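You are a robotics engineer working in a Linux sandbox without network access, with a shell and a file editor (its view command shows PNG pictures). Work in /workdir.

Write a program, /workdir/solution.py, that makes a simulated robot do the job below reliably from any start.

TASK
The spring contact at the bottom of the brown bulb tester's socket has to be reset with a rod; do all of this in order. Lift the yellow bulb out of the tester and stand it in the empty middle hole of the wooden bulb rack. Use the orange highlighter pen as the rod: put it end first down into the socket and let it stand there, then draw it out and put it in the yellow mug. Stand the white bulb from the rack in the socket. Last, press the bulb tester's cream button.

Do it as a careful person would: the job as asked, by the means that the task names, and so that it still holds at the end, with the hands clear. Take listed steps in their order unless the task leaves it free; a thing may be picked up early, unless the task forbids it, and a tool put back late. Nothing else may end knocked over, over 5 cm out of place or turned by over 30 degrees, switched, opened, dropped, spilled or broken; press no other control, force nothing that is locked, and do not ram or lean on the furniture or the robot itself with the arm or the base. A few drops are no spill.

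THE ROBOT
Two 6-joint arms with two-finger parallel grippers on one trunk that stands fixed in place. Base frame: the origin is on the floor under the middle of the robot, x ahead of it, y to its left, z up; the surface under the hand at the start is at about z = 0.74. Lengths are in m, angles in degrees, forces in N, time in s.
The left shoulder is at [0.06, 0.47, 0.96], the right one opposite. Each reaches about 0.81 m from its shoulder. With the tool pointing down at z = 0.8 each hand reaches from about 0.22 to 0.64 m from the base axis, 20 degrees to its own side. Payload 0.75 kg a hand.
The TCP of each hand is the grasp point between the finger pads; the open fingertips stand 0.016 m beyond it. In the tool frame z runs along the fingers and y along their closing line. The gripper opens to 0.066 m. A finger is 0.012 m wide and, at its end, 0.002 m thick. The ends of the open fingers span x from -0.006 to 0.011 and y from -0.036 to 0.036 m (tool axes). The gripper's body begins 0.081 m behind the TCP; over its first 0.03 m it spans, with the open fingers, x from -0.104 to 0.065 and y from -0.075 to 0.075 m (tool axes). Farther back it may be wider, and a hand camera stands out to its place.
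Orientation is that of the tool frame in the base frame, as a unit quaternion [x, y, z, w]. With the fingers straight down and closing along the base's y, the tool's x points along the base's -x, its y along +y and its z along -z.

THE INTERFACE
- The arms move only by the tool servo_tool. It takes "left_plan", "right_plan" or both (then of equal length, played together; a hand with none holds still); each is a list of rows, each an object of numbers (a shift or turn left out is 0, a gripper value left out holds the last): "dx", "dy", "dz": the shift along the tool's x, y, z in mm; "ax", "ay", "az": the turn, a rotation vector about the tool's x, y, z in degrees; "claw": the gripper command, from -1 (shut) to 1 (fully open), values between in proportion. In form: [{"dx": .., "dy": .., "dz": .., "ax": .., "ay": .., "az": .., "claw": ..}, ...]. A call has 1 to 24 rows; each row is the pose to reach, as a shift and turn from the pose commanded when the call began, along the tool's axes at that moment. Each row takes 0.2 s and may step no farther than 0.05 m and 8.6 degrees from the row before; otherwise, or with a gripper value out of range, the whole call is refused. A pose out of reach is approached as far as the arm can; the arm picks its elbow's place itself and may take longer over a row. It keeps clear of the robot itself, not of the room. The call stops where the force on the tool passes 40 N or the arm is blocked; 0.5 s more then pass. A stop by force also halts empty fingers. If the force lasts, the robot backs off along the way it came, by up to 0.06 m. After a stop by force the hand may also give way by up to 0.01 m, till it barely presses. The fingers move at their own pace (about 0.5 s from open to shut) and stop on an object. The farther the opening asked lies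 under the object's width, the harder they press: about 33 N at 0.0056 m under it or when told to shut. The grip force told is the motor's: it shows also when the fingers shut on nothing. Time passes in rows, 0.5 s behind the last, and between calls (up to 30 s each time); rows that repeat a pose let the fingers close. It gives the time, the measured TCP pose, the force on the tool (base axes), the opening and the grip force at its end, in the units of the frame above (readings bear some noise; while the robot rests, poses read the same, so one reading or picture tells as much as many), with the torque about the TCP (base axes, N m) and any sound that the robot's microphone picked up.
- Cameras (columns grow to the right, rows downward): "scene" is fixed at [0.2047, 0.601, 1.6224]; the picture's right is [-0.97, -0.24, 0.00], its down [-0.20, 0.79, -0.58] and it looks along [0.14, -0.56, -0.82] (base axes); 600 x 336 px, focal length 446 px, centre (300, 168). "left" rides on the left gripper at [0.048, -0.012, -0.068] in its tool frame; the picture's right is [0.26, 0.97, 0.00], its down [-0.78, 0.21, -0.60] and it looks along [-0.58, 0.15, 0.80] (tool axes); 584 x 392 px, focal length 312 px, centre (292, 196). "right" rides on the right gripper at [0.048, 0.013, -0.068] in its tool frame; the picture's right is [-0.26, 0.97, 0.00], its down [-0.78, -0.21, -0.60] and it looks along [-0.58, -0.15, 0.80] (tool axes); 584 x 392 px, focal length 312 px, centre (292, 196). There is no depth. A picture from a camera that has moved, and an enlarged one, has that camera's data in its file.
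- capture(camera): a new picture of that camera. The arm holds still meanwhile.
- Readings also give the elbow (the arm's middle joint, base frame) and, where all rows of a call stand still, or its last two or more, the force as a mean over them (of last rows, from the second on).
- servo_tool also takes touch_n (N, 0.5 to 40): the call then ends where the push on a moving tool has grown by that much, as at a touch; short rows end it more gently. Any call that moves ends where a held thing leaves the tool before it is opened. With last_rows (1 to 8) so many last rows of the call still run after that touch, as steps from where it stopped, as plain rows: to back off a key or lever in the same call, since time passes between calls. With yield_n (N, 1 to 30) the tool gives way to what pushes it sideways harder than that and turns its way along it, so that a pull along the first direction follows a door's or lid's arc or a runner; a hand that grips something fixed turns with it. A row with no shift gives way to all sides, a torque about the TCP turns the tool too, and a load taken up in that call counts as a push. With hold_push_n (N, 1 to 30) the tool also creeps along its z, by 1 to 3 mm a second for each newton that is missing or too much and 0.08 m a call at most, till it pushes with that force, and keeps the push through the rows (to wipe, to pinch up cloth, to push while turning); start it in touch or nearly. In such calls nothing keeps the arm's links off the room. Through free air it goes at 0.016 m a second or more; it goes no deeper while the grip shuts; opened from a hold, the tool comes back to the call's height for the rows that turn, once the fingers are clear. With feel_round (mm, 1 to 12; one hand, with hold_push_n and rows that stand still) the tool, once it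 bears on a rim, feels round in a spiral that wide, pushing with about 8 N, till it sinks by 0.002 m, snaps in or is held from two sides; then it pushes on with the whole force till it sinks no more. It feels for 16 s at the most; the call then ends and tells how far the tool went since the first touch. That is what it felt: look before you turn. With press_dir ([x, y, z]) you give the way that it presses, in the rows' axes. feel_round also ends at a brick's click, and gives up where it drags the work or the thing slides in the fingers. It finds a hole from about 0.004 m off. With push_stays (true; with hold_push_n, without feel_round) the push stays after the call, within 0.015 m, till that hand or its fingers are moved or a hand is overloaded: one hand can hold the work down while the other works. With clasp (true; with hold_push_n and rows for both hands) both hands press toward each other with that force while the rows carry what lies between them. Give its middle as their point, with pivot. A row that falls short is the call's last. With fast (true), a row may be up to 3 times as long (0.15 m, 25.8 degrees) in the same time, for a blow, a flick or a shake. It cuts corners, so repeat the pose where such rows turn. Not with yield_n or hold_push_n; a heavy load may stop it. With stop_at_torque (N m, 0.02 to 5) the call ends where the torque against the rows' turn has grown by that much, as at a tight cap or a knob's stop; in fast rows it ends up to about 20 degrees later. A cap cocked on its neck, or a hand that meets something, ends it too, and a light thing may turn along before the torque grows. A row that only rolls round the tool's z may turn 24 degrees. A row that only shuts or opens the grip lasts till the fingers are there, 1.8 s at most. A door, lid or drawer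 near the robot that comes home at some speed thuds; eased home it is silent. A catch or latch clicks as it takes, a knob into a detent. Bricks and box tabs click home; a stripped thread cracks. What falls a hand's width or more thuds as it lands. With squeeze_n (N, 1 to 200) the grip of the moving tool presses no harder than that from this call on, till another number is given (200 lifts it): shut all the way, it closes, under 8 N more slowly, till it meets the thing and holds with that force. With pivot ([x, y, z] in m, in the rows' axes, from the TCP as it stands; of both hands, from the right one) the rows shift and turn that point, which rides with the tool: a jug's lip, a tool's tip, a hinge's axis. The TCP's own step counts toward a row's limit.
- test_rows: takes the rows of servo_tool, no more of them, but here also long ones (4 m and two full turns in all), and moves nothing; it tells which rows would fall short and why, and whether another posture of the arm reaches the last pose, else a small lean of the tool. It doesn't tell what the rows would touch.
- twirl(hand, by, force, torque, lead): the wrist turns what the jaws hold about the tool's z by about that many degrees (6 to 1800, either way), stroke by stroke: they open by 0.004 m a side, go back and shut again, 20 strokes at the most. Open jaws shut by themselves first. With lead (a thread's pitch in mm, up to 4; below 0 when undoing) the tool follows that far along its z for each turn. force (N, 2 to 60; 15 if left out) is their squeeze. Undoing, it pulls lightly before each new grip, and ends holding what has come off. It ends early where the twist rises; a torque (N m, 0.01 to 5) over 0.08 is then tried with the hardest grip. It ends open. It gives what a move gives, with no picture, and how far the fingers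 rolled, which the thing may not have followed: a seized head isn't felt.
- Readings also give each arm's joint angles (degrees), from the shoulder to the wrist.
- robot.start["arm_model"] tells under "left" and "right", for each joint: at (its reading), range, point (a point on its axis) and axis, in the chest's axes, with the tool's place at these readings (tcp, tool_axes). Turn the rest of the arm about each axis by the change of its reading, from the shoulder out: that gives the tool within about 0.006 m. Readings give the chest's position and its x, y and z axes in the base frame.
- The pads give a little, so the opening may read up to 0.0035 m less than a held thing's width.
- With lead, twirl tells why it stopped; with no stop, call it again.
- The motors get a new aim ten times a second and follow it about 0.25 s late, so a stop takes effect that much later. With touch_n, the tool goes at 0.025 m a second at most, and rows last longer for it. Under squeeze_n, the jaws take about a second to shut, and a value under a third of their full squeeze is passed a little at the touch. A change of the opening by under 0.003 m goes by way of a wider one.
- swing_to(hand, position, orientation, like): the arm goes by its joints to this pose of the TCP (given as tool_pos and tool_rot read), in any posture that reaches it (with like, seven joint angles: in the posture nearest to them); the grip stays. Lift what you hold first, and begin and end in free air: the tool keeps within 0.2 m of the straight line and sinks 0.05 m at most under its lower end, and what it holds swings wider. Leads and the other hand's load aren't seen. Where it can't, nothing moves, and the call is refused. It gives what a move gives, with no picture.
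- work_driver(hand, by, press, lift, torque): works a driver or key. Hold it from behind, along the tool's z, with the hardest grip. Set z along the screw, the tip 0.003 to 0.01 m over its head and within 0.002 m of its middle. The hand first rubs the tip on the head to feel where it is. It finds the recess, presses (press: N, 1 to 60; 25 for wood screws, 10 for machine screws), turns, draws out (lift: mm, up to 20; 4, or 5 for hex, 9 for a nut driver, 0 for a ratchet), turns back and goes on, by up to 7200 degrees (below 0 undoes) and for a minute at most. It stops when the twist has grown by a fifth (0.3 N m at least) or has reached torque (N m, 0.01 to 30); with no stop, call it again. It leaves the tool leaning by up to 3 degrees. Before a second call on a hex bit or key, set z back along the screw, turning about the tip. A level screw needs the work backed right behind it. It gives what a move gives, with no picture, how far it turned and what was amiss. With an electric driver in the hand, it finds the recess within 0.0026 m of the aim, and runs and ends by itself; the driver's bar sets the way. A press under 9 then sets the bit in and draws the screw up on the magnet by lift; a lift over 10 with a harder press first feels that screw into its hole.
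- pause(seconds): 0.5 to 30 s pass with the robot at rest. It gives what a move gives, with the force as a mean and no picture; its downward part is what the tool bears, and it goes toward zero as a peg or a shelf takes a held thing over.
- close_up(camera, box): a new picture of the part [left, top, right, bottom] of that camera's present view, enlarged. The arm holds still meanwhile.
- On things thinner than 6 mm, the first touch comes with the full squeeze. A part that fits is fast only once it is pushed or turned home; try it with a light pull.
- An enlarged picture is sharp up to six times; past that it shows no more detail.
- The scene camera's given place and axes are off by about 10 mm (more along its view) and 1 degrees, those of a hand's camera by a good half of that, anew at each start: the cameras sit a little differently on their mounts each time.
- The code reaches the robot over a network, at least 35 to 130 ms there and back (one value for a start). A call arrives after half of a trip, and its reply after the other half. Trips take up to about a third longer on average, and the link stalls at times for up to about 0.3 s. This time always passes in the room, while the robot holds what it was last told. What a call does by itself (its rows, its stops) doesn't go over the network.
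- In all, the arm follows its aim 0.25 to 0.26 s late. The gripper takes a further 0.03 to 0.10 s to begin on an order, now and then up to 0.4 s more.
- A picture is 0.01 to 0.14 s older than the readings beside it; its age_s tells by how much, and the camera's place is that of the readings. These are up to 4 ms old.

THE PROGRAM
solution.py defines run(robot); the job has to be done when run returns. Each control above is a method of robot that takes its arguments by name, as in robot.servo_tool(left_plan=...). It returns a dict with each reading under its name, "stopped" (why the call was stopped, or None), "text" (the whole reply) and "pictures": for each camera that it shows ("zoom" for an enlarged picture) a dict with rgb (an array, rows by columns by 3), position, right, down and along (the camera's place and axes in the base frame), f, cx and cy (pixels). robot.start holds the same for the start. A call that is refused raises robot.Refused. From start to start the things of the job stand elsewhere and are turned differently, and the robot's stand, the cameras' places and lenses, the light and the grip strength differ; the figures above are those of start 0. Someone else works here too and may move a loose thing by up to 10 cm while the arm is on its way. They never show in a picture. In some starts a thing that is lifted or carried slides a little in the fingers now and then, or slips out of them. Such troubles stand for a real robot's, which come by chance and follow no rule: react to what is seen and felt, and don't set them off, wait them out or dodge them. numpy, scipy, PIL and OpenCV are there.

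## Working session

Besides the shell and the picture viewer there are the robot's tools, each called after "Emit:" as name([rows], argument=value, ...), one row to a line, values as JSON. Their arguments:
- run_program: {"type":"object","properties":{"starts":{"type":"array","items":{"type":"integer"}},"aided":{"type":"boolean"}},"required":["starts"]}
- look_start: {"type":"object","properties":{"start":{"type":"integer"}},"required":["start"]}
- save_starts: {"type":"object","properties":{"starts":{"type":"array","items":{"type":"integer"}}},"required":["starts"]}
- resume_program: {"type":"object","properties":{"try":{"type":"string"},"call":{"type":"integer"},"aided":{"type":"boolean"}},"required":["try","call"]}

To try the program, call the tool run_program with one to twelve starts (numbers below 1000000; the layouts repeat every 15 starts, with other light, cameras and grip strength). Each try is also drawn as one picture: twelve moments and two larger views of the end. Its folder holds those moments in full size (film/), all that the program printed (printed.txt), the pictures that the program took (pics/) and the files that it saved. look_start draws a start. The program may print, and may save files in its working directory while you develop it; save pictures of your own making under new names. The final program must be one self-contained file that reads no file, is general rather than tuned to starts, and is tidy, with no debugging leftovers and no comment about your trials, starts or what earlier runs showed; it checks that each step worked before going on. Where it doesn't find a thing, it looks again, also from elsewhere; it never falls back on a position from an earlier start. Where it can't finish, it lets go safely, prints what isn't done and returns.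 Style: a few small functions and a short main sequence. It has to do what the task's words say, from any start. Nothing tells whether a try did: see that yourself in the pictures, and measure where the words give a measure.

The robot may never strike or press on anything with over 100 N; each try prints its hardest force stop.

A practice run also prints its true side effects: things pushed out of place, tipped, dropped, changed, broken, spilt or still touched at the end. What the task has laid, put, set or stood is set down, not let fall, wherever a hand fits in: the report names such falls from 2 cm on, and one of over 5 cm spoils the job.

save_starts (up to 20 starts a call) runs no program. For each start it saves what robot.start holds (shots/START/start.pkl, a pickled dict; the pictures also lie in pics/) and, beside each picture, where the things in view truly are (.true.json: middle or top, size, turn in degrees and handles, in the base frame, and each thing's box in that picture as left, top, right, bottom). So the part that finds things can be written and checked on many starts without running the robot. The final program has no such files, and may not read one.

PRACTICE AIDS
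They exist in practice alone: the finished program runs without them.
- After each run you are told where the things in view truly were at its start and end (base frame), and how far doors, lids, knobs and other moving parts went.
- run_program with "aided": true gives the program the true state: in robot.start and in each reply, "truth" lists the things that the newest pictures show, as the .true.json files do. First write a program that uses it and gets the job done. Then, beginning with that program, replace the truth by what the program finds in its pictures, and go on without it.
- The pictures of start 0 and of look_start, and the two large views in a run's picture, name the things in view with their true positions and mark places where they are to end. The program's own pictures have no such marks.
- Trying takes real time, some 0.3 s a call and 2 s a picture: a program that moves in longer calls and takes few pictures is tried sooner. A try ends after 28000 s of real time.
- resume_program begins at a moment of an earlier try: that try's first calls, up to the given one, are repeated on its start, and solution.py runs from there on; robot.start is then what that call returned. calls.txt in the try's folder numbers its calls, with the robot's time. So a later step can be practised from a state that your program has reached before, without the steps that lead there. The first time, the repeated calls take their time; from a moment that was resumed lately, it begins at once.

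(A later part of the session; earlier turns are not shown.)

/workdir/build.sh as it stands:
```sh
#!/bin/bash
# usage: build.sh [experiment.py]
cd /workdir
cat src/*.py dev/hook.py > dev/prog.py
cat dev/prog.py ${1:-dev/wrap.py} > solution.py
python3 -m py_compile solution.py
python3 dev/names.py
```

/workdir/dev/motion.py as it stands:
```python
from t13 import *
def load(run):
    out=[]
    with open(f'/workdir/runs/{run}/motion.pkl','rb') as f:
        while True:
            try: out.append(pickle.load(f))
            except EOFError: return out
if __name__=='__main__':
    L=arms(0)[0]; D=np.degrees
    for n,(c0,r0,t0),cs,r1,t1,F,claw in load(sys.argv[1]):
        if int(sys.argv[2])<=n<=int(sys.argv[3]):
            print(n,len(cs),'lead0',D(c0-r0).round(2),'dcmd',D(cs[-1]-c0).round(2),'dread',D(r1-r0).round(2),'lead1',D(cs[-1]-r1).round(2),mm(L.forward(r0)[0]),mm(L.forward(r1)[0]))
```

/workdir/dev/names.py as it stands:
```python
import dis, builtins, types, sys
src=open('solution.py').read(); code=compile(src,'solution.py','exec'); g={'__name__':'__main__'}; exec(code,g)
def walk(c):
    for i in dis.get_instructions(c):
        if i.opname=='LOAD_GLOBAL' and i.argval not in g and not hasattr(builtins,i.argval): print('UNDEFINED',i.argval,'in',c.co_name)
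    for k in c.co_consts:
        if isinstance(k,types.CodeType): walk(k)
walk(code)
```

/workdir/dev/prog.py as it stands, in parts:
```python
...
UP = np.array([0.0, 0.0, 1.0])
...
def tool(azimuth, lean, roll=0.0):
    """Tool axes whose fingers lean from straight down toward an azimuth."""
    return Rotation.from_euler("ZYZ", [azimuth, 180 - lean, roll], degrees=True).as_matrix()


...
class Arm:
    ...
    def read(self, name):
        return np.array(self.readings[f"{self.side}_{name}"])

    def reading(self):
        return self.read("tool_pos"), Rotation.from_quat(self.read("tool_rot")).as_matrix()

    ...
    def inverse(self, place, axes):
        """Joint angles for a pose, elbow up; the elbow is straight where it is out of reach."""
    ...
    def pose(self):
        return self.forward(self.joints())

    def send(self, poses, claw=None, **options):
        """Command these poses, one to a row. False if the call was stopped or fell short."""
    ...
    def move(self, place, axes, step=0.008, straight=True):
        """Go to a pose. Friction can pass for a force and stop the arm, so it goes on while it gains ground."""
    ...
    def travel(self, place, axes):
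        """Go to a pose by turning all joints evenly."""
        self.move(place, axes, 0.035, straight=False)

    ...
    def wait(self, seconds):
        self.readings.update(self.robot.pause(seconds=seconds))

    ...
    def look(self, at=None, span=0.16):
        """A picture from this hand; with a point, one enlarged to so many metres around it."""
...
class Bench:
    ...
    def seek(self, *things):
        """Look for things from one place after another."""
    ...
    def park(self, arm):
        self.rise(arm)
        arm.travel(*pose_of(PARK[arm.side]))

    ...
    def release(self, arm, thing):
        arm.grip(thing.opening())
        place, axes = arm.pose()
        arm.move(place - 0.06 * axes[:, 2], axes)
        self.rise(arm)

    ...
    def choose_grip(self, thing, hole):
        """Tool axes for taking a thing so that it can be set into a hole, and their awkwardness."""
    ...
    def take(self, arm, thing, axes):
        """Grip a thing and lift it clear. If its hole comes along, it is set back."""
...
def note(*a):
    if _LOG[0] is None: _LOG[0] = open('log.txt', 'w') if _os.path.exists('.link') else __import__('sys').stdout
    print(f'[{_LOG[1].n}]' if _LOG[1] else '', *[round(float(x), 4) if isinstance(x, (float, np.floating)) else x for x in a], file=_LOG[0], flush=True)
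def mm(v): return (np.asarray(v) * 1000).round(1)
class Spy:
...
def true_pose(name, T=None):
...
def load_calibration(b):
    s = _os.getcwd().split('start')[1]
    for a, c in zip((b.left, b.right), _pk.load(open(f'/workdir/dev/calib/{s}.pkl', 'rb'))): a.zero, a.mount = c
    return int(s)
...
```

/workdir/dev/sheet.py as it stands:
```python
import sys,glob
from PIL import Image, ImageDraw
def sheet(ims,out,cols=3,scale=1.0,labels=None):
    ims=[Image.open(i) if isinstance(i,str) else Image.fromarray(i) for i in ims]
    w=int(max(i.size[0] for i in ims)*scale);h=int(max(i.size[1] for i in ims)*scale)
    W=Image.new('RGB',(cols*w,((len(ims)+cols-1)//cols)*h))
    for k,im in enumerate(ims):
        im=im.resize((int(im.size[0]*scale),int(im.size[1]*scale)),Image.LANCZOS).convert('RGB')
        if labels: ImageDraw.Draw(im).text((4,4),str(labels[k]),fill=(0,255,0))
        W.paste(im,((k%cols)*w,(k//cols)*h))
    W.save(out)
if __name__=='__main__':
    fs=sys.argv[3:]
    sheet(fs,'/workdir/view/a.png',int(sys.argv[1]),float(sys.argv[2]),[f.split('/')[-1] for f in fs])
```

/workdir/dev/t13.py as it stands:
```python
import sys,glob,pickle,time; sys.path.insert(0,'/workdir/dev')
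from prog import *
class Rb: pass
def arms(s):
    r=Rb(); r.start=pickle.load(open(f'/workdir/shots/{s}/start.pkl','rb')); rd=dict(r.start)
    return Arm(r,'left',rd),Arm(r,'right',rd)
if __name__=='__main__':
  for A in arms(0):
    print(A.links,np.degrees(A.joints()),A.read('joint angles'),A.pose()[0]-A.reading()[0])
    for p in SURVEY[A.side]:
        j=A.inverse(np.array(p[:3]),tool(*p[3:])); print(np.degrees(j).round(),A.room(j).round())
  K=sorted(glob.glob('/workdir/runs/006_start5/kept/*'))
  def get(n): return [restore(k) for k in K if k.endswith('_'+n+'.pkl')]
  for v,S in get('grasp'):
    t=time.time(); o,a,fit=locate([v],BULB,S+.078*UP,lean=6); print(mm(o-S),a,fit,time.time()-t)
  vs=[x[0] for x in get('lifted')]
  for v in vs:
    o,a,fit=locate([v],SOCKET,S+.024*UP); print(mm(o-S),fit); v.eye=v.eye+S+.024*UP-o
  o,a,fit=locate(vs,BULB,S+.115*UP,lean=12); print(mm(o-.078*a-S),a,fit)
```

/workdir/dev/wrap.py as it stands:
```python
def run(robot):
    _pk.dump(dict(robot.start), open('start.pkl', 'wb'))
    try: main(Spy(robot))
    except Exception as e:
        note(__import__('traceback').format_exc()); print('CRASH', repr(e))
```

Emit:
run_program(starts=[1,3,8,14], aided=true)

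```text
start 1: the program ran to its end; ended at 496 s after 305 calls; force stops 0; side effects: highlighter is still touched; picture: runs/013_start1/film.png
truly, at the start (base frame, m): yellow light bulb middle [0.68, 0.15, 0.849], turned -90.0 degrees; bulb rack middle cup top [0.5, -0.05, 0.75], turned -90.0 degrees; highlighter middle [0.299, -0.061, 0.748], turned 165.0 degrees; bulb tester socket top [0.68, 0.15, 0.795], turned -90.0 degrees; mug middle [0.284, 0.157, 0.787], turned 98.0 degrees; white light bulb middle [0.5, 0.025, 0.804], turned -90.0 degrees; bulb tester test button middle [0.62, 0.11, 0.793], slid to -0.0 (shut 0.0, open 0.003); blue light bulb middle [0.5, -0.125, 0.804], turned -90.0 degrees; D battery middle [0.485, 0.225, 0.759], turned -90.0 degrees; teal nine volt battery middle [0.485, 0.145, 0.752], turned -90.0 degrees; rechargeable AA battery middle [0.475, 0.295, 0.751], turned -90.0 degrees; battery tray middle [0.51, 0.215, 0.75], turned -90.0 degrees; AA battery middle [0.52, 0.145, 0.751], turned -90.0 degrees; C battery middle [0.535, 0.225, 0.756], turned -90.0 degrees; rechargeable AA battery middle [0.498, 0.295, 0.751], turned -90.0 degrees; AA battery middle [0.542, 0.145, 0.751], turned -90.0 degrees
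truly, at the end (base frame, m): yellow light bulb middle [0.497, -0.049, 0.805], turned -88.0 degrees; bulb rack middle cup top [0.499, -0.05, 0.75], turned -90.0 degrees; highlighter middle [0.703, 0.127, 0.91], turned -50.0 degrees; bulb tester socket top [0.68, 0.15, 0.795], turned -90.0 degrees; mug middle [0.284, 0.157, 0.787], turned 98.0 degrees; white light bulb middle [0.498, 0.025, 0.804], turned -90.0 degrees; bulb tester test button middle [0.62, 0.11, 0.793], slid to -0.0 (shut 0.0, open 0.003); bulb tester middle [0.66, 0.15, 0.778], turned -90.0 degrees; bulb tester cord middle [0.797, 0.149, 0.759]; battery charger start button middle [0.613, 0.326, 0.789], slid to -0.0 (shut 0.0, open 0.003); AA battery middle [0.542, 0.145, 0.751], turned -90.0 degrees; C battery middle [0.535, 0.225, 0.756], turned -90.0 degrees; AA battery middle [0.52, 0.145, 0.751], turned -90.0 degrees; battery charger lid middle [0.672, 0.36, 0.79], turned to -0.0 degrees (shut 0.0, open 100.0); battery tray middle [0.51, 0.215, 0.75], turned -90.0 degrees; rechargeable AA battery middle [0.544, 0.295, 0.751], turned -90.0 degrees
truly, parts that move: bulb tester test button slides from 0 (shut) to 3 (open) mm: -0 at the start, -0 to -0 on the way, -0 at the end; battery tester test button slides from 0 (shut) to 3 (open) mm: -0 at the start, -0 to -0 on the way, -0 at the end; battery tester plus contact slides from 0 (shut) to 1 (open) mm: -0 at the start, -0 to -0 on the way, -0 at the end; battery tester sliding contact slides from 0 (shut) to 20 (open) mm: 0 at the start, 0 to 0 on the way, 0 at the end; computer tower disc tray slides from 0 (shut) to 140 (open) mm: 0 at the start, 0 to 0 on the way, 0 at the end; tape rewinder lid turns from 0 (shut) to 100 (open) degrees: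 -0 at the start, -0 to -0 on the way, -0 at the end; battery charger start button slides from 0 (shut) to 3 (open) mm: -0 at the start, -0 to -0 on the way, -0 at the end; smoke alarm battery door turns from 0 (shut) to 100 (open) degrees: -0 at the start, -0 to -0 on the way, -0 at the end
Not done, as the highlighter does not stay in the socket: standing the highlighter in the socket; putting the highlighter in the mug; standing the white bulb in the socket; pressing the button

start 3: the program ran to its end; ended at 470 s after 312 calls; force stops 0; side effects: none; picture: runs/013_start3/film.png
truly, at the start (base frame, m): yellow light bulb middle [0.68, 0.15, 0.849], turned -90.0 degrees; bulb rack middle cup top [0.5, -0.05, 0.75], turned -90.0 degrees; highlighter middle [0.323, -0.084, 0.748], turned -179.0 degrees; bulb tester socket top [0.68, 0.15, 0.795], turned -90.0 degrees; mug middle [0.23, 0.282, 0.787], turned 108.0 degrees; white light bulb middle [0.5, 0.025, 0.804], turned -90.0 degrees; bulb tester test button middle [0.62, 0.11, 0.793], slid to -0.0 (shut 0.0, open 0.003); blue light bulb middle [0.5, -0.125, 0.804], turned -90.0 degrees; D battery middle [0.485, 0.225, 0.759], turned -90.0 degrees; rechargeable AA battery middle [0.475, 0.295, 0.751], turned -90.0 degrees; teal nine volt battery middle [0.485, 0.145, 0.752], turned -90.0 degrees; rechargeable AA battery middle [0.498, 0.295, 0.751], turned -90.0 degrees; battery tray middle [0.51, 0.215, 0.75], turned -90.0 degrees; C battery middle [0.535, 0.225, 0.756], turned -90.0 degrees; battery tester test button middle [0.487, 0.372, 0.771], slid to -0.0 (shut 0.0, open 0.003); rechargeable AA battery middle [0.521, 0.295, 0.751], turned -90.0 degrees
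truly, at the end (base frame, m): yellow light bulb middle [0.497, -0.049, 0.804], turned -89.0 degrees; bulb rack middle cup top [0.497, -0.049, 0.75], turned -89.0 degrees; highlighter middle [0.234, 0.264, 0.808], turned -159.0 degrees; bulb tester socket top [0.68, 0.15, 0.795], turned -90.0 degrees; mug middle [0.23, 0.282, 0.787], turned 108.0 degrees; white light bulb middle [0.68, 0.149, 0.849], turned -29.0 degrees; bulb tester test button middle [0.62, 0.11, 0.793], slid to -0.0 (shut 0.0, open 0.003); battery tester test button middle [0.487, 0.372, 0.771], slid to -0.0 (shut 0.0, open 0.003); video tape middle [0.505, -0.395, 0.777], turned -93.0 degrees; rechargeable AA battery middle [0.475, 0.295, 0.751], turned -90.0 degrees; battery tester plus contact middle [0.543, 0.367, 0.78], slid to -0.0 (shut 0.0, open 0.001); video tape middle [0.505, -0.395, 0.752], turned -88.0 degrees; battery tester sliding contact middle [0.543, 0.438, 0.783], slid to 0.0 (shut 0.0, open 0.02); battery tester middle [0.515, 0.4, 0.758], turned -90.0 degrees; rechargeable AA battery middle [0.498, 0.295, 0.751], turned -90.0 degrees; D battery middle [0.485, 0.225, 0.759], turned -90.0 degrees
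truly, parts that move: bulb tester test button slides from 0 (shut) to 3 (open) mm: -0 at the start, -0 to 3 on the way, -0 at the end; battery tester test button slides from 0 (shut) to 3 (open) mm: -0 at the start, -0 to -0 on the way, -0 at the end; battery tester plus contact slides from 0 (shut) to 1 (open) mm: -0 at the start, -0 to -0 on the way, -0 at the end; battery tester sliding contact slides from 0 (shut) to 20 (open) mm: 0 at the start, 0 to 0 on the way, 0 at the end; tape rewinder lid turns from 0 (shut) to 100 (open) degrees: -0 at the start, -0 to -0 on the way, -0 at the end; battery charger start button slides from 0 (shut) to 3 (open) mm: -0 at the start, -0 to -0 on the way, -0 at the end; battery charger lid turns from 0 (shut) to 100 (open) degrees: -0 at the start, -0 to -0 on the way, -0 at the end; computer tower disc tray slides from 0 (shut) to 140 (open) mm: 0 at the start, 0 to 0 on the way, 0 at the end

start 8: the program ran to its end; ended at 298 s after 200 calls; force stops 0; side effects: none; picture: runs/013_start8/film.png
truly, at the start (base frame, m): yellow light bulb middle [0.68, 0.15, 0.849], turned -90.0 degrees; bulb rack middle cup top [0.5, -0.05, 0.75], turned -90.0 degrees; highlighter middle [0.227, 0.054, 0.748], turned -72.0 degrees; bulb tester socket top [0.68, 0.15, 0.795], turned -90.0 degrees; mug middle [0.336, 0.215, 0.787], turned 40.0 degrees; white light bulb middle [0.5, 0.025, 0.804], turned -90.0 degrees; bulb tester test button middle [0.62, 0.11, 0.793], slid to -0.0 (shut 0.0, open 0.003); blue light bulb middle [0.5, -0.125, 0.804], turned -90.0 degrees; bulb rack middle [0.5, -0.05, 0.753], turned -90.0 degrees; tape rewinder lid middle [0.654, -0.09, 0.811], turned to -0.0 degrees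 (shut 0.0, open 100.0); teal nine volt battery middle [0.485, 0.145, 0.752], turned -90.0 degrees; tape rewinder middle [0.655, -0.09, 0.774], turned -90.0 degrees; AA battery middle [0.52, 0.145, 0.751], turned -90.0 degrees; AA battery middle [0.542, 0.145, 0.751], turned -90.0 degrees; video tape middle [0.505, -0.395, 0.777], turned -93.0 degrees; D battery middle [0.485, 0.225, 0.759], turned -90.0 degrees
truly, at the end (base frame, m): yellow light bulb middle [0.5, -0.05, 0.804], turned -80.0 degrees; bulb rack middle cup top [0.5, -0.05, 0.75], turned -90.0 degrees; highlighter middle [0.679, 0.149, 0.856], turned -36.0 degrees; bulb tester socket top [0.68, 0.15, 0.795], turned -90.0 degrees; mug middle [0.336, 0.215, 0.787], turned 40.0 degrees; white light bulb middle [0.499, 0.025, 0.804], turned -90.0 degrees; bulb tester test button middle [0.62, 0.11, 0.793], slid to -0.0 (shut 0.0, open 0.003); battery charger start button middle [0.613, 0.326, 0.789], slid to -0.0 (shut 0.0, open 0.003); bulb tester middle [0.66, 0.15, 0.778], turned -90.0 degrees; C battery middle [0.535, 0.225, 0.756], turned -90.0 degrees; AA battery middle [0.542, 0.145, 0.751], turned -90.0 degrees; D battery middle [0.485, 0.225, 0.759], turned -90.0 degrees; AA battery middle [0.52, 0.145, 0.751], turned -90.0 degrees; battery tray middle [0.51, 0.215, 0.75], turned -90.0 degrees; rechargeable AA battery middle [0.544, 0.295, 0.751], turned -90.0 degrees; teal nine volt battery middle [0.485, 0.145, 0.752], turned -90.0 degrees
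truly, parts that move: bulb tester test button slides from 0 (shut) to 3 (open) mm: -0 at the start, -0 to -0 on the way, -0 at the end; tape rewinder lid turns from 0 (shut) to 100 (open) degrees: -0 at the start, -0 to -0 on the way, -0 at the end; battery tester test button slides from 0 (shut) to 3 (open) mm: -0 at the start, -0 to -0 on the way, -0 at the end; battery tester plus contact slides from 0 (shut) to 1 (open) mm: -0 at the start, -0 to -0 on the way, -0 at the end; battery tester sliding contact slides from 0 (shut) to 20 (open) mm: 0 at the start, 0 to 0 on the way, 0 at the end; battery charger start button slides from 0 (shut) to 3 (open) mm: -0 at the start, -0 to -0 on the way, -0 at the end; smoke alarm battery door turns from 0 (shut) to 100 (open) degrees: -0 at the start, -0 to -0 on the way, -0 at the end; battery charger lid turns from 0 (shut) to 100 (open) degrees: -0 at the start, -0 to -0 on the way, -0 at the end
Not done, as the left hand does not reach that far: putting the highlighter in the mug; standing the white bulb in the socket; pressing the button

start 14: the program ran to its end; ended at 737 s after 499 calls; force stops 0; side effects: none; picture: runs/013_start14/film.png
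truly, at the start (base frame, m): yellow light bulb middle [0.68, 0.15, 0.849], turned -90.0 degrees; bulb rack middle cup top [0.5, -0.05, 0.75], turned -90.0 degrees; highlighter middle [0.314, -0.023, 0.748], turned 135.0 degrees; bulb tester socket top [0.68, 0.15, 0.795], turned -90.0 degrees; mug middle [0.271, 0.176, 0.787], turned -86.0 degrees; white light bulb middle [0.5, 0.025, 0.804], turned -90.0 degrees; bulb tester test button middle [0.62, 0.11, 0.793], slid to -0.0 (shut 0.0, open 0.003); blue light bulb middle [0.5, -0.125, 0.804], turned -90.0 degrees; bulb rack middle [0.5, -0.05, 0.753], turned -90.0 degrees; tape rewinder lid middle [0.654, -0.09, 0.811], turned to -0.0 degrees (shut 0.0, open 100.0); D battery middle [0.485, 0.225, 0.759], turned -90.0 degrees; teal nine volt battery middle [0.485, 0.145, 0.752], turned -90.0 degrees; rechargeable AA battery middle [0.475, 0.295, 0.751], turned -90.0 degrees; AA battery middle [0.52, 0.145, 0.751], turned -90.0 degrees; tape rewinder middle [0.655, -0.09, 0.774], turned -90.0 degrees; battery tray middle [0.51, 0.215, 0.75], turned -90.0 degrees
truly, at the end (base frame, m): yellow light bulb middle [0.68, 0.149, 0.849], turned -24.0 degrees; bulb rack middle cup top [0.495, -0.051, 0.75], turned -90.0 degrees; highlighter middle [0.269, 0.194, 0.808], turned -140.0 degrees; bulb tester socket top [0.68, 0.15, 0.795], turned -90.0 degrees; mug middle [0.271, 0.176, 0.787], turned -86.0 degrees; white light bulb middle [0.495, 0.024, 0.804], turned -90.0 degrees; bulb tester test button middle [0.62, 0.11, 0.793], slid to -0.0 (shut 0.0, open 0.003); video tape middle [0.505, -0.395, 0.777], turned -93.0 degrees; smoke alarm battery door middle [0.301, -0.55, 0.777], turned to -0.0 degrees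 (shut 0.0, open 100.0); rechargeable AA battery middle [0.475, 0.295, 0.751], turned -90.0 degrees; video tape middle [0.505, -0.395, 0.752], turned -88.0 degrees; battery tester plus contact middle [0.543, 0.367, 0.78], slid to -0.0 (shut 0.0, open 0.001); smoke alarm middle [0.3, -0.55, 0.756], turned -90.0 degrees; rechargeable AA battery middle [0.498, 0.295, 0.751], turned -90.0 degrees; battery tester middle [0.515, 0.4, 0.758], turned -90.0 degrees; D battery middle [0.485, 0.225, 0.759], turned -90.0 degrees
truly, parts that move: bulb tester test button slides from 0 (shut) to 3 (open) mm: -0 at the start, -0 to 3 on the way, -0 at the end; tape rewinder lid turns from 0 (shut) to 100 (open) degrees: -0 at the start, -0 to -0 on the way, -0 at the end; battery tester test button slides from 0 (shut) to 3 (open) mm: -0 at the start, -0 to -0 on the way, -0 at the end; battery tester plus contact slides from 0 (shut) to 1 (open) mm: -0 at the start, -0 to -0 on the way, -0 at the end; battery tester sliding contact slides from 0 (shut) to 20 (open) mm: 0 at the start, 0 to 0 on the way, 0 at the end; battery charger start button slides from 0 (shut) to 3 (open) mm: -0 at the start, -0 to -0 on the way, -0 at the end; bulk tape eraser erase button slides from 0 (shut) to 3 (open) mm: -0 at the start, -0 to -0 on the way, -0 at the end; battery charger lid turns from 0 (shut) to 100 (open) degrees: -0 at the start, -0 to -0 on the way, -0 at the end
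```

```bash
cd /workdir; cat > lg <<'E'
#!/bin/bash
# lg RUN FROM TO [exclude-regex]
awk -v a=$2 -v b=$3 '{n=substr($1,2)+0} n>=a && n<=b' /workdir/runs/$1/log.txt | grep -Ev "${4:-TEXT}" | sed -E 's/ +/ /g; s/\[ /[/g; s/ \]/]/g; s/from guess//; s/highlighter/pen/g; s/\.0,/,/g; s/\.0\]/]/g; s/([0-9]\.[0-9]{3})[0-9]/\1/g' | cut -c1-150
E
chmod +x lg; ./lg 013_start14 90 500 "TEXT|carry|spot (socket|rack|mug)|width|press" | sed -E 's/\) \[.*\]$/)/'
```

```text
[97] spot yellow bulb 2 [-0.5 -21.1 4.5] 1.6 0.45
[97] watch [-0.3 -1.8 6.8] 2.554 true ([1, 0, 5], 1)
[107] spot yellow bulb 2 [-7.1 -13.8 -8.] 0.6 0.39
[107] watch [-8.2 -13. 19.6] 0.413 true ([-8, -13, 19], 1)
[116] spot yellow bulb 2 [0.3 -2.7 4.9] 2.0 0.43
[116] watch [3.9 -0.8 11.8] 1.85 true ([3, -1, 12], 0)
[125] spot yellow bulb 2 [0.4 -1.4 3.5] 0.4 0.43
[125] watch [1.5 -2.7 12.9] 0.480 true ([2, -2, 13], 1)
[132] spot yellow bulb 2 [-1. 0.7 -2.6] 0.3 0.44
[132] watch [-2. 1.1 3.] 0.589 true ([-1, 2, 2], 1)
[139] spot yellow bulb 2 [1.4 -1. -0.] 0.4 0.44
[139] watch [1.7 -0.9 7.4] 0.315 true ([2, 0, 7], 1)
[148] spot yellow bulb 2 [-0.8 0.4 0.7] 0.8 0.41
[148] watch [-0. -1.5 7.5] 0.781 true ([0, -1, 8], 1)
[156] spot yellow bulb 2 [-0.9 -0.1 -1.7] 0.4 0.4
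[156] watch [0.6 0.2 -16.3] 0.541 true ([0, 1, -15], 1)
[165] spot yellow bulb 2 [-1.5 -1.3 2.3] 0.6 0.49
[165] watch [-0.6 -1.2 -13.7] 0.640 true ([0, 0, -16], 0)
[165] RESTS yellow bulb rack's middle hole True
[177] find pen [0.309 -0.024 0.748]  [3.4 -3.9 0.] dz 1.3 0.44 [-4.1 -1.4 0.]
[177] find pen [0.309 -0.024 0.748]  [3.4 -4.1 0.] dz -0.0 0.66 [-4.1 -1.6 0.]
[177] GRIP pen 12.052 (90, 0) 0.162 [-61. 56. 69. -11. 52. 171.] [-20. 66. 63. -139. 46. 149.]
[177] RELAY right 1.657 0 [-0.161 -0.046 -0.985]
[183] spot pen 1 [-1.6 1.2 -3.1] 2.2 0.71
[186] spot pen 1 [-0.3 -0.4 0.4] 0.3 0.7
[187] take miss [-0.6 -0.4 -1.9] [-9.1 -15.5 8.7]
[207] find pen [0.274 -0.019 0.748]  [2.7 -7. 0.] dz -4.6 0.67 [-2.9 -1.3 -1.]
[207] find pen [0.274 -0.02 0.748]  [3.2 -7.7 0.] dz -3.0 0.41 [-2.4 -2. -1.]
[207] GRIP pen 8.059 (90, 0) 0.419 [-56. 58. 68. -27. 63. -155.] [-20. 66. 63. -139. 46. 149.]
[207] RELAY right 1.435 0.042 [0.025 0.013 -0.999]
[213] spot pen 1 [-1.8 0.2 0.3] 0.6 0.66
[214] MOVED pen [0.277, -0.018, 0.749] [0.326, -0.081, 0.749] 114.0 110.0
[215] MOVED pen [0.326, -0.081, 0.749] [0.334, -0.091, 0.749] 110.0 109.0
[216] spot pen 1 [18.6 -9.4 -4.4] 4.5 0.13
[229] find pen [0.329 -0.093 0.748]  [1.9 -5.7 0.] dz -2.1 0.68 [-4.5 -2.5 -1.]
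[229] find pen [0.329 -0.093 0.748]  [2.1 -5.8 0.] dz -1.1 0.43 [-4.3 -2.6 -1.]
[229] GRIP pen 4.378 (60, 0) 0.090 [-60. 57. 74. -25. 23. -150.] [-20. 61. 50. -66. 32. 82.]
[235] spot pen 1 [8.8 8.9 6.4] 1.4 0.65
[238] spot pen 1 [-0.1 0.5 -0.7] 0.1 0.74
[239] take miss [0.9 -1.6 -1.2] [4. -5.1 5.3]
[252] spot pen 2 [-5.5 -18.8 -7.5] 3.1 0.56
[252] watch [-5. -16.5 16.5] 3.374 true ([-6, -20, 16], 88)
[261] spot pen 2 [0.2 -0.7 1.2] 0.2 0.54
[261] watch [-1.4 -0.4 4.6] 0.719 true ([0, 0, 4], 89)
[269] spot pen 2 [0.2 -0.1 2.3] 0.5 0.37
[269] watch [-1.2 0.5 -20.2] 0.466 true ([-1, 1, -24], 89)
[278] spot pen 2 [-1.7 0.1 3.4] 0.3 0.56
[278] watch [-1.4 0.2 -19.6] 0.338 true ([-2, 0, -24], 90)
[278] RESTS pen socket True
[278] GRIP pen 2.675 (48, 0) 0.005 [-24. 60. 45. -26. 31. 35.] [-30. 33. 106. -49. 69. 138.]
[284] spot pen 1 [10. 15.4 1.4] 0.9 0.68
[287] spot pen 1 [-6.3 3.5 -0.9] 2.0 0.73
[288] take miss [0.4 0.1 0.3] [-26.1 8.8 1.4]
[296] spot pen 2 [-2.4 -21. 2.3] 2.2 0.56
[296] watch [-2.4 0.9 7.7] 0.298 true ([-2, 1, 7], 89)
[306] spot pen 2 [-4.9 -8. -5.8] 2.6 0.64
[306] watch [-3.7 -6.3 24.2] 2.987 true ([-5.7, -10, 25], 87)
[315] spot pen 2 [2.5 -2.1 0.4] 0.3 0.58
[315] watch [3.8 -1.6 6.7] 0.384 true ([4.3, -3, 7], 89)
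[323] spot pen 2 [-0.2 1. -1.7] 0.2 0.58
[323] watch [-0.3 2. 2.1] 0.283 true ([0.3, 1, 3], 90)
[331] in mug 237
[331] RESTS pen mug True
[331] GRIP white bulb 3.593 (48, 0) -0.0 [-37. 57. 66. -62. 33. 88.] [-24. 62. 46. -29. 28. 38.]
[337] spot white bulb 1 [2.1 -34.1 21.8] 2.5 0.26
[340] spot white bulb 1 [0.3 -5.9 0.7] 0.5 0.24
[341] take miss [0.2 2.2 -1.1] [-17.1 15.4 3.6]
[351] spot white bulb 2 [0. 0. 1.5] 1.3 0.35
[351] watch [1.4 1.1 -14.5] 1.301 true None [5.3 -2.8 -5.3]
[351] RESTS white bulb rack's end hole True
[351] GRIP white bulb 3.587 (48, 0) 0.020 [-37. 56. 67. -61. 33. 88.] [-24. 62. 46. -29. 28. 38.]
[358] spot white bulb 1 [2.8 -38.6 22.4] 2.8 0.21
[367] spot white bulb 2 [-1.3 -0.9 2.] 0.7 0.46
[367] watch [-0.4 -0.5 -14.] 0.711 true None [3.2 -1.7 -5.1]
[367] RESTS white bulb rack's end hole True
[367] GRIP white bulb 3.587 (48, 0) 0.012 [-37. 56. 67. -62. 33. 88.] [-24. 62. 46. -29. 28. 38.]
[374] spot white bulb 1 [3.7 -34.1 19.3] 2.8 0.29
[377] spot white bulb 1 [-1.6 -14.8 0.3] 5.7 0.26
[378] take miss [1.3 -0.5 -0.2] [-16.6 16.2 5.4]
[380] MOVED bulb rack [0.499, -0.051, 0.753] [0.495, -0.051, 0.753] -90.0 -90.0
[386] spot white bulb 2 [-2. -28.3 -18.] 1.1 0.36
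[386] watch [-0.5 -77.4 7.6] 3.191 true None [8.6 -6.2 -5.4]
[397] spot white bulb 2 [10. -22. -25.] 1.1 0.51
[397] watch [13.8 -26.4 10.3] 2.221 true ([-185, -126, -69], 0)
[405] spot white bulb 2 [2.5 -0.3 6.1] 0.6 0.52
[405] watch [3.1 -0. 13.1] 0.192 true ([-185, -126, -69], 0)
[414] spot white bulb 2 [0.8 -0.9 5.2] 0.8 0.54
[414] watch [0.4 -2.6 11.3] 0.431 true ([-185, -126, -69], 0)
[423] spot white bulb 2 [-0.6 -0.5 2.7] 0.4 0.53
[423] watch [-2. -2.3 5.3] 0.521 true ([-185, -126, -69], 0)
[431] spot white bulb 2 [-0.7 0.7 -3.9] 0.7 0.52
[431] watch [-0.9 1.8 -0.] 0.552 true ([-185, -126, -69], 0)
[438] spot white bulb 2 [1. -0.3 4.5] 0.3 0.51
[438] watch [1.5 -0.2 11.3] 0.096 true ([-185, -126, -69], 0)
[447] spot white bulb 2 [0.8 -1. 5.2] 0.5 0.52
[447] watch [1.3 -1.6 11.7] 0.594 true ([-185, -126, -69], 0)
[456] spot white bulb 2 [1.3 -0.7 1.1] 0.2 0.52
[456] watch [3.9 -2.1 10.9] 0.807 true ([-185, -126, -69], 0)
[465] spot white bulb 2 [-0.6 1.8 -3.7] 0.3 0.51
[465] watch [0.7 0.4 3.9] 0.182 true ([-185, -126, -69], 0)
[473] spot white bulb 2 [-0.3 -0.3 -0.2] 0.4 0.4
[473] watch [-0.6 -0.4 -23.3] 0.393 true ([-185, -126, -69], 0)
[482] spot white bulb 2 [0.3 0.2 2.3] 0.2 0.4
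[482] watch [0.5 0.1 -20.7] 0.166 true ([-185, -126, -69], 0)
[482] RESTS white bulb socket True
[487] spot button 1 [4.7 16.7 1.7] 0.7 0.88
[490] spot button 1 [0.2 -0.1 0.3] 0.7 0.84
```

```bash
cd /workdir && grep -h calib runs/013*/log.txt | sed -E 's/ +/ /g; s/([0-9]\.[0-9])[0-9]+/\1/g'; ./lg 013_start1 120 310 "TEXT|carry|spot (rack|mug)|press|find" | sed -E 's/\) \[[^[]*\]$/)/' | head -44; echo; ./lg 013_start8 180 310 "TEXT|spot (rack|mug|socket)|press|find"
```

```text
[52] calibration 1313 0.3 [-0.1 -1.2 0.3 0.7 -0.4 -0.4 0.4 0.5] [ 0.2 -0.0 -0.3 0.5 -1.0 -0.7 ] [-0.3 -0.1 -0.2 1.8 -2.1 3.2] [-6.7 3.9 5.4] [-2.7 -4.9 1.6]
[52] calibration 948 0.5 [-0.7 0.1 0.7 0.2 -0.6 0.1 0.4 -0.4] [-0.7 -0.0 -0.0 5.3 1.8 2.6] [-0.2 -0.1 0.2 -0.8 2.5 -1.4 ] [ 1.9 -3.4 -1.6] [1.2 0.7 3.4]
[52] calibration 1237 0.2 [ 0.4 -0.4 -0.2 -0.3 -0.2 -0.1 0.4 0.9] [ 1.3 0.1 -0.2 -1.7 0.8 -0.4] [ 1.4 0.3 -0.4 -2.3 -1.9 1.2] [-0.2 2.6 -0.4] [-5.1 3.0 5.1]
[52] calibration 1103 0.3 [-0.3 -1.5 0.7 0.2 -0.1 -0.6 0. 0.5] [-0.0 0.1 -0.1 1.7 -0.1 -4.6] [ 0.6 0.0 0.0 -1.5 -2.7 0.8] [-0.7 3.3 3.7] [-3.3 -2.6 8.9 ]
[124] spot yellow bulb 2 [-0.1 0.6 0.5] 0.4 0.43
[124] watch [-0.7 2.6 0.6] 0.406 true ([0, 3, 1], 1)
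[131] spot yellow bulb 2 [1. -2.1 3.8] 1.1 0.44
[131] watch [0.7 -2.5 10.6] 0.814 true ([2, -1, 12], 1)
[139] spot yellow bulb 2 [-0.4 -1.2 4.6] 1.6 0.41
[139] watch [2.5 -1.3 11.4] 1.725 true ([1, -1, 11], 1)
[147] spot yellow bulb 2 [0.7 -0.4 -0.1] 0.5 0.42
[147] watch [0.4 -0. 4.6] 0.359 true ([1, 1, 4], 1)
[155] spot yellow bulb 2 [0.3 -0.2 -0.1] 0.2 0.37
[155] watch [-0.3 -0.5 -15.2] 0.267 true ([1, 0, -15], 1)
[156] width 0.065
[164] spot yellow bulb 2 [-1.6 1.2 2.4] 2.0 0.41
[164] watch [1.2 0.9 -13.6] 2.048 true ([-2, 1, -15], 2)
[164] RESTS yellow bulb rack's middle hole True
[173] GRIP pen 7.710 (90, 0) 0.341 [-63. 57. 69. -21. 41. 145.] [-18. 67. 59. -136. 46. 146.]
[174] width 0.041
[179] spot pen 1 [2.3 -1. 1.4] 0.5 0.73
[182] spot pen 1 [0.3 -0. -0.1] 0.5 0.71
[183] take miss [2. 0.4 -1.8] [2.1 -3.2 4.1]
[184] take miss [0.1 -0.3 0.1] [5.1 -6.6 7.9]
[185] width 0.015
[188] width 0.0
[188] STOPPED stopped in row 10 (left hand): the held thing left the tool; the commanded pose is now the measured one
[192] width 0.040
[196] spot socket 1 [-11.6 -6.7 5.8] 0.0 0.78
[199] spot socket 1 [-7.4 -12. 6.3] 0.0 0.82
[199] spot pen 2 [-25.2 -35.7 21.2] 11.8 0.11
[199] watch [0. 0. -23.] 0.0 true ([-465, -218, -132], 126)
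[199] RESTS pen socket False
[209] GRIP pen 6.870 (90, 0) -0.283 [-65. 68. 46. -16. 58. -26.] [-18. 67. 59. -136. 46. 146.]
[216] spot pen 1 [3.1 -0.5 -0.4] 0.2 0.5
[219] spot pen 1 [-0.5 0.1 1.3] 0.4 0.66
[220] take miss [0.7 -0.7 -1.1] [-12. 21.3 4.]
[221] width 0.014
[230] spot socket 1 [-6.8 -11.9 5.5] 0.0 0.82
[233] spot socket 1 [-11.5 -7. 4.9] 0.0 0.79
[233] spot pen 2 [-21.9 -37. 6.3] 3.4 0.12
[233] watch [-0.2 -1.8 29.8] 0.270 true ([26, -20, 38], 93)
[248] spot socket 1 [-7.2 -4.3 5.] 0.0 0.79
[251] spot socket 1 [-4. -10.1 6.8] 0.0 0.82
[251] spot pen 2 [-16.9 -30.4 -11.3] 10.2 0.12
[251] watch [-0.1 -2.8 28.9] 0.272 true ([21, -22, 35], 92)
[266] spot socket 1 [-4.6 -10.6 6.7] 0.0 0.81
[269] spot socket 1 [-7.8 -4.6 4.3] 0.0 0.78

[180] spot pen 2 [1.4 0.1 0.5] 0.4 0.57
[180] watch [0.8 1.2 4.7] 0.429 true ([1, 1, 3], 90) [-9.3 3.7 2.3]
[181] carry [1.9 0.3 2.3]
[182] carry [-0.3 -0.4 0.5]
[188] spot pen 2 [-0.2 0.1 2.4] 0.1 0.37
[188] watch [-0.6 -0.3 -20.1] 0.187 true ([-1, 0, -24], 90) [-1.1 0.1 5.5]
[189] width 0.041
[197] spot pen 2 [-0.8 -0.9 0.5] 0.5 0.59
[197] watch [-0.6 -0.4 -22.5] 0.547 true ([-1, -1, -24], 90) [3.7 -1.3 -6.6]
[197] RESTS pen socket True
[197] GRIP pen 2.705 (48, 0) 0.009 [-26. 60. 45. -5. 27. 8.] [-67. 35. 103. 52. 67. -135.]
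```

```bash
cd /workdir && python3 dev/sheet.py 4 0.7 runs/013_start14/shown/{337,340}_white0.png $(ls runs/013_start3/shown/*_white0.png | head -2) $(ls runs/013_start1/shown/*_socket0.png | tail -2) $(ls runs/013_start1/shown/*_highlighter?.png | tail -2)
```

```text
(no output)
```

View /workdir/view/a.png

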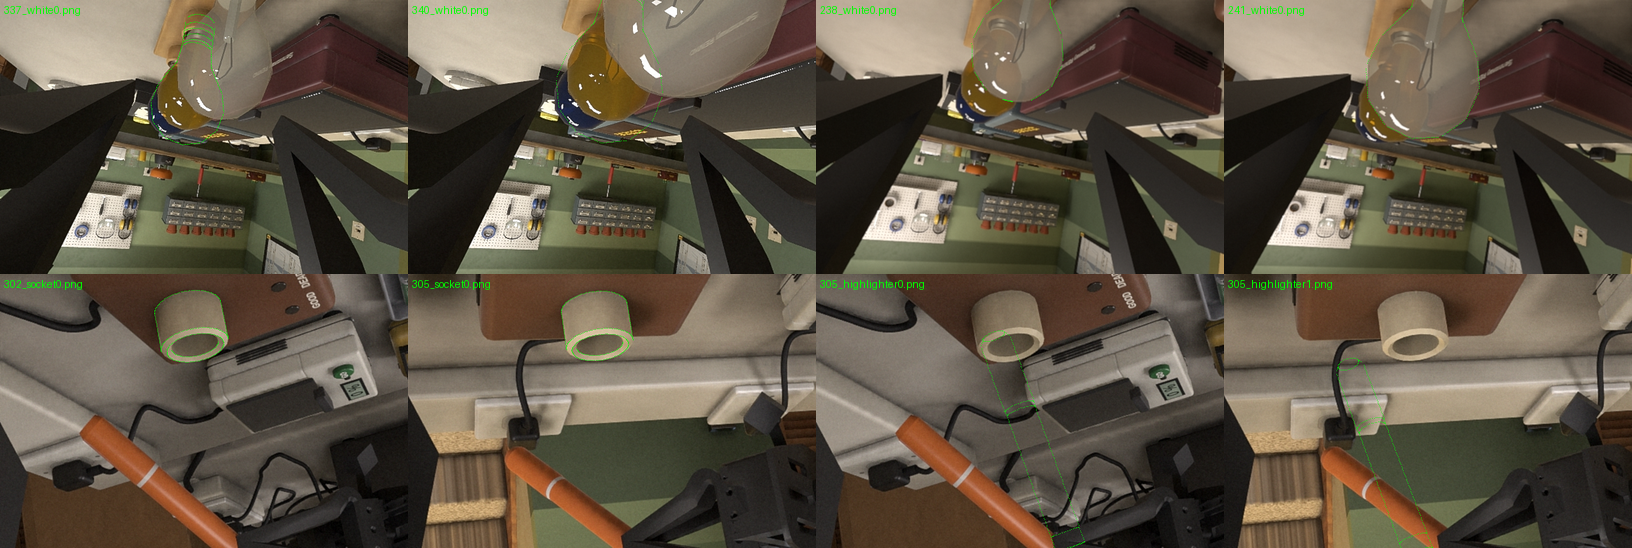

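```bash
cd /workdir/dev && cat > t29.py <<'E'
from motion import *
np.set_printoptions(precision=1,suppress=True,floatmode='fixed',sign=' ')
L=arms(0)[0]; D=np.degrees; M=load(sys.argv[1])
for (n,(c0,r0,t0),cs,r1,t1,F,claw),nx in zip(M,M[1:]):
    if int(sys.argv[2])<=n<=int(sys.argv[3]):
        s=f"{n} {len(cs)} cmd{D(cs[-1]-c0)[:5]} got{D(r1-r0)[:5]} lead{D(cs[-1]-r1)[:5]}"
        if nx[0]>n+1: s+=f" creep{D(nx[1][1]-r1)[:5]}"
        print(s.replace('  ',' ').replace('0.','.'))
E
python3 t29.py 013_start14 398 468; ../lg 013_start3 140 200 "TEXT|carry|spot|find" | cut -c1-90
```

```text
398 7 cmd[ 1.3 -6.3 7.9 .6 -1.8] got[ 1.0 -4.2 8.1 1.5 -2.0] lead[ .2 -2.2 .3 -.0 -.3]
399 1 cmd[ .3 -.1 -1.2 -1.3 .4] got[ .4 -.1 -.7 -2.1 .6] lead[ .1 -2.3 -.2 .8 -.5] creep[ .1 -.3 -.5 -.3 .3]
406 2 cmd[-.2 -.1 1.7 -.0 -.8] got[-.0 .0 1.2 .1 -.6] lead[-.2 -2.1 .7 1.0 -1.0]
407 1 cmd[-.1 -.1 .2 .7 -.4] got[-.1 .0 .5 .8 -.7] lead[-.2 -2.1 .4 .9 -.7]
408 1 cmd[-.0 -.1 -1.2 -.0 .6] got[-.2 -.0 -.3 .5 .2] lead[-.0 -2.2 -.5 .4 -.4] creep[ .0 -.3 -.2 -.3 -.0]
415 2 cmd[-.1 2.3 1.3 1.3 -.6] got[ .0 .1 .5 .8 -.4] lead[-.1 .3 .6 1.3 -.5]
416 1 cmd[-.1 .1 .1 .5 .4] got[-.0 .4 .1 .6 .6] lead[-.2 .0 .6 1.2 -.7]
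417 2 cmd[-.1 -2.5 -.0 -1.1 -.4] got[-.2 -.0 .0 -.2 -.3] lead[-.1 -2.5 .5 .3 -.9] creep[-.0 -.4 .3 .1 -.4]
424 1 cmd[ .3 2.4 -1.2 -.2 .1] got[ .3 .2 -1.0 -1.1 .1] lead[ .0 .1 .1 1.2 -.5]
425 1 cmd[-.2 -.0 1.2 .8 .1] got[ .0 .1 .6 .4 .0] lead[-.2 -.1 .6 1.6 -.4] creep[-.1 .1 .6 .9 -.2]
432 2 cmd[ .2 -2.3 -1.0 -1.2 .5] got[ .1 -.1 -1.1 -1.5 1.0] lead[ .0 -2.4 .2 1.0 -.6] creep[ .1 -.1 -.6 -.3 .4]
439 2 cmd[-.0 2.4 .9 .6 -.6] got[-.0 .2 .5 .5 -.7] lead[-.1 -.0 1.2 1.4 -.8]
440 1 cmd[-.0 -2.4 .4 -.0 -.0] got[-.0 .0 .5 .3 -.1] lead[-.1 -2.4 1.0 1.1 -.8]
441 1 cmd[-.0 -.1 -1.1 -.7 .3] got[-.0 -.1 -.2 -.1 .0] lead[-.1 -2.4 .1 .5 -.6] creep[-.0 -.2 -.3 -.2 .1]
448 2 cmd[-.1 2.3 1.3 1.6 -.6] got[-.1 .1 1.3 1.3 -.5] lead[-.1 .0 .5 1.0 -.8]
449 2 cmd[-.0 .0 -1.0 -.6 .0] got[ .1 -.1 .1 -1.0 -.2] lead[-.2 .1 -.7 1.4 -.6]
450 2 cmd[-.1 .1 -.7 .6 .3] got[-.0 -.0 -.8 .9 -.1] lead[-.3 .2 -.6 1.1 -.1] creep[-.0 .1 -.5 -.3 .3]
457 2 cmd[-.1 -2.5 1.4 .2 .2] got[-.0 -.3 1.2 .7 .1] lead[-.3 -2.1 .1 .9 -.2]
458 1 cmd[-.1 2.4 -1.0 -.7 .2] got[-.1 .1 -.8 -.9 .4] lead[-.2 .2 -.1 1.2 -.5]
459 1 cmd[ .3 .1 .9 .4 -.5] got[-.0 .2 .0 .6 -.5] lead[ .1 .1 .8 1.0 -.4] creep[ .1 .1 .4 -.2 -.1]
466 4 cmd[-.1 .9 .9 1.5 -1.4] got[-.0 .7 .3 1.7 -.6] lead[-.1 .1 1.0 .9 -1.1]
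467 5 cmd[-.0 1.2 1.4 1.3 -2.5] got[-.1 1.2 1.5 1.6 -2.7] lead[ .0 .1 .9 .6 -1.0] creep[-.0 .0 .1 -.1 -.2]
[140] width 0.040
[149] take miss [1.5 -1.7 0.3] [-0.1 3.8 6.5]
[150] width 0.015
[162] watch [0.5 -2.5 23.4] 1.474 true ([0, 0, 23], 91) [-6.8 1.3 4.2]
[170] watch [-1. 0.8 1.6] 0.315 true ([-2, 1, 1], 90) [0.2 -1.1 4.2]
[178] watch [1.3 -0. -18.5] 0.397 true ([1, 1, -22], 90) [-8.3 3. 5.]
[179] width 0.040
[187] watch [1.3 0. -22.8] 0.521 true ([1, 0, -24], 90) [2.7 -0.8 -7.9]
[187] RESTS pen socket True
[187] GRIP pen 2.767 (48, 0) 0.005 [-25. 60. 45. -17. 29. 23.] [-18. 24. 123. -48. 67. 147
[197] take miss [0.7 -0.6 0.1] [-23.4 11.7 -0.2]
[198] width 0.015
```

```bash
cd /workdir && cat > dev/e5.py <<'E'
def run(robot):
    robot = Spy(robot); b = Bench(robot); L, R = b.left, b.right; s = load_calibration(b)
    for t in (b.yellow, b.white, b.blue, b.socket, b.cup, b.mug): t.origin, t.axis = true_pose(t.name)
    def st(tag): note(tag, round(L.readings['t'], 1), mm(L.pose()[0] - P), np.degrees(L.inverse(*L.aim) - L.inverse(*L.reading())).round(2))
    b.park(R)
    P, A = np.array([.68, .15, .95]), tool(-27, 48)
    L.travel(P + .03 * UP, A); L.move(P, A, .004); st('N arrive')
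    for k in (.5, .5, 1, 4): L.wait(k); st('N wait')
    for k in range(3): R.send([R.aim] * 8); st('N right')
    for k in range(6): L.send([L.aim]); st('N zero1')
    L.wait(2); st('N wait')
    for k in range(5): L.send([L.aim] * 10); st('N zero10')
    L.wait(2); st('N wait')
    for k in range(8): L.send([(L.aim[0] - .002 * UP, L.aim[1])]); L.wait(1); P = P - .002 * UP; st('N down2')
    def pen(tag): t = robot.T['highlighter']; note('P', tag, t['centre'], t['tilt'], L.read('grip_width'))
    for hold in (.042, .02):
        b.pen.hold = hold; b.seek(b.pen); _, axes = b.choose_grip(b.pen, b.socket)
        b.take(L, b.pen, axes); note('P held', mm(b.held[0])); L.look(); pen('up')
        for k in range(3): L.wait(6); pen('wait')
        L.look(); p = L.pose()[0]; L.move(p - .036 * UP, axes); b.release(L, b.pen)
E
./build.sh dev/e5.py
```

```text
(no output)
```

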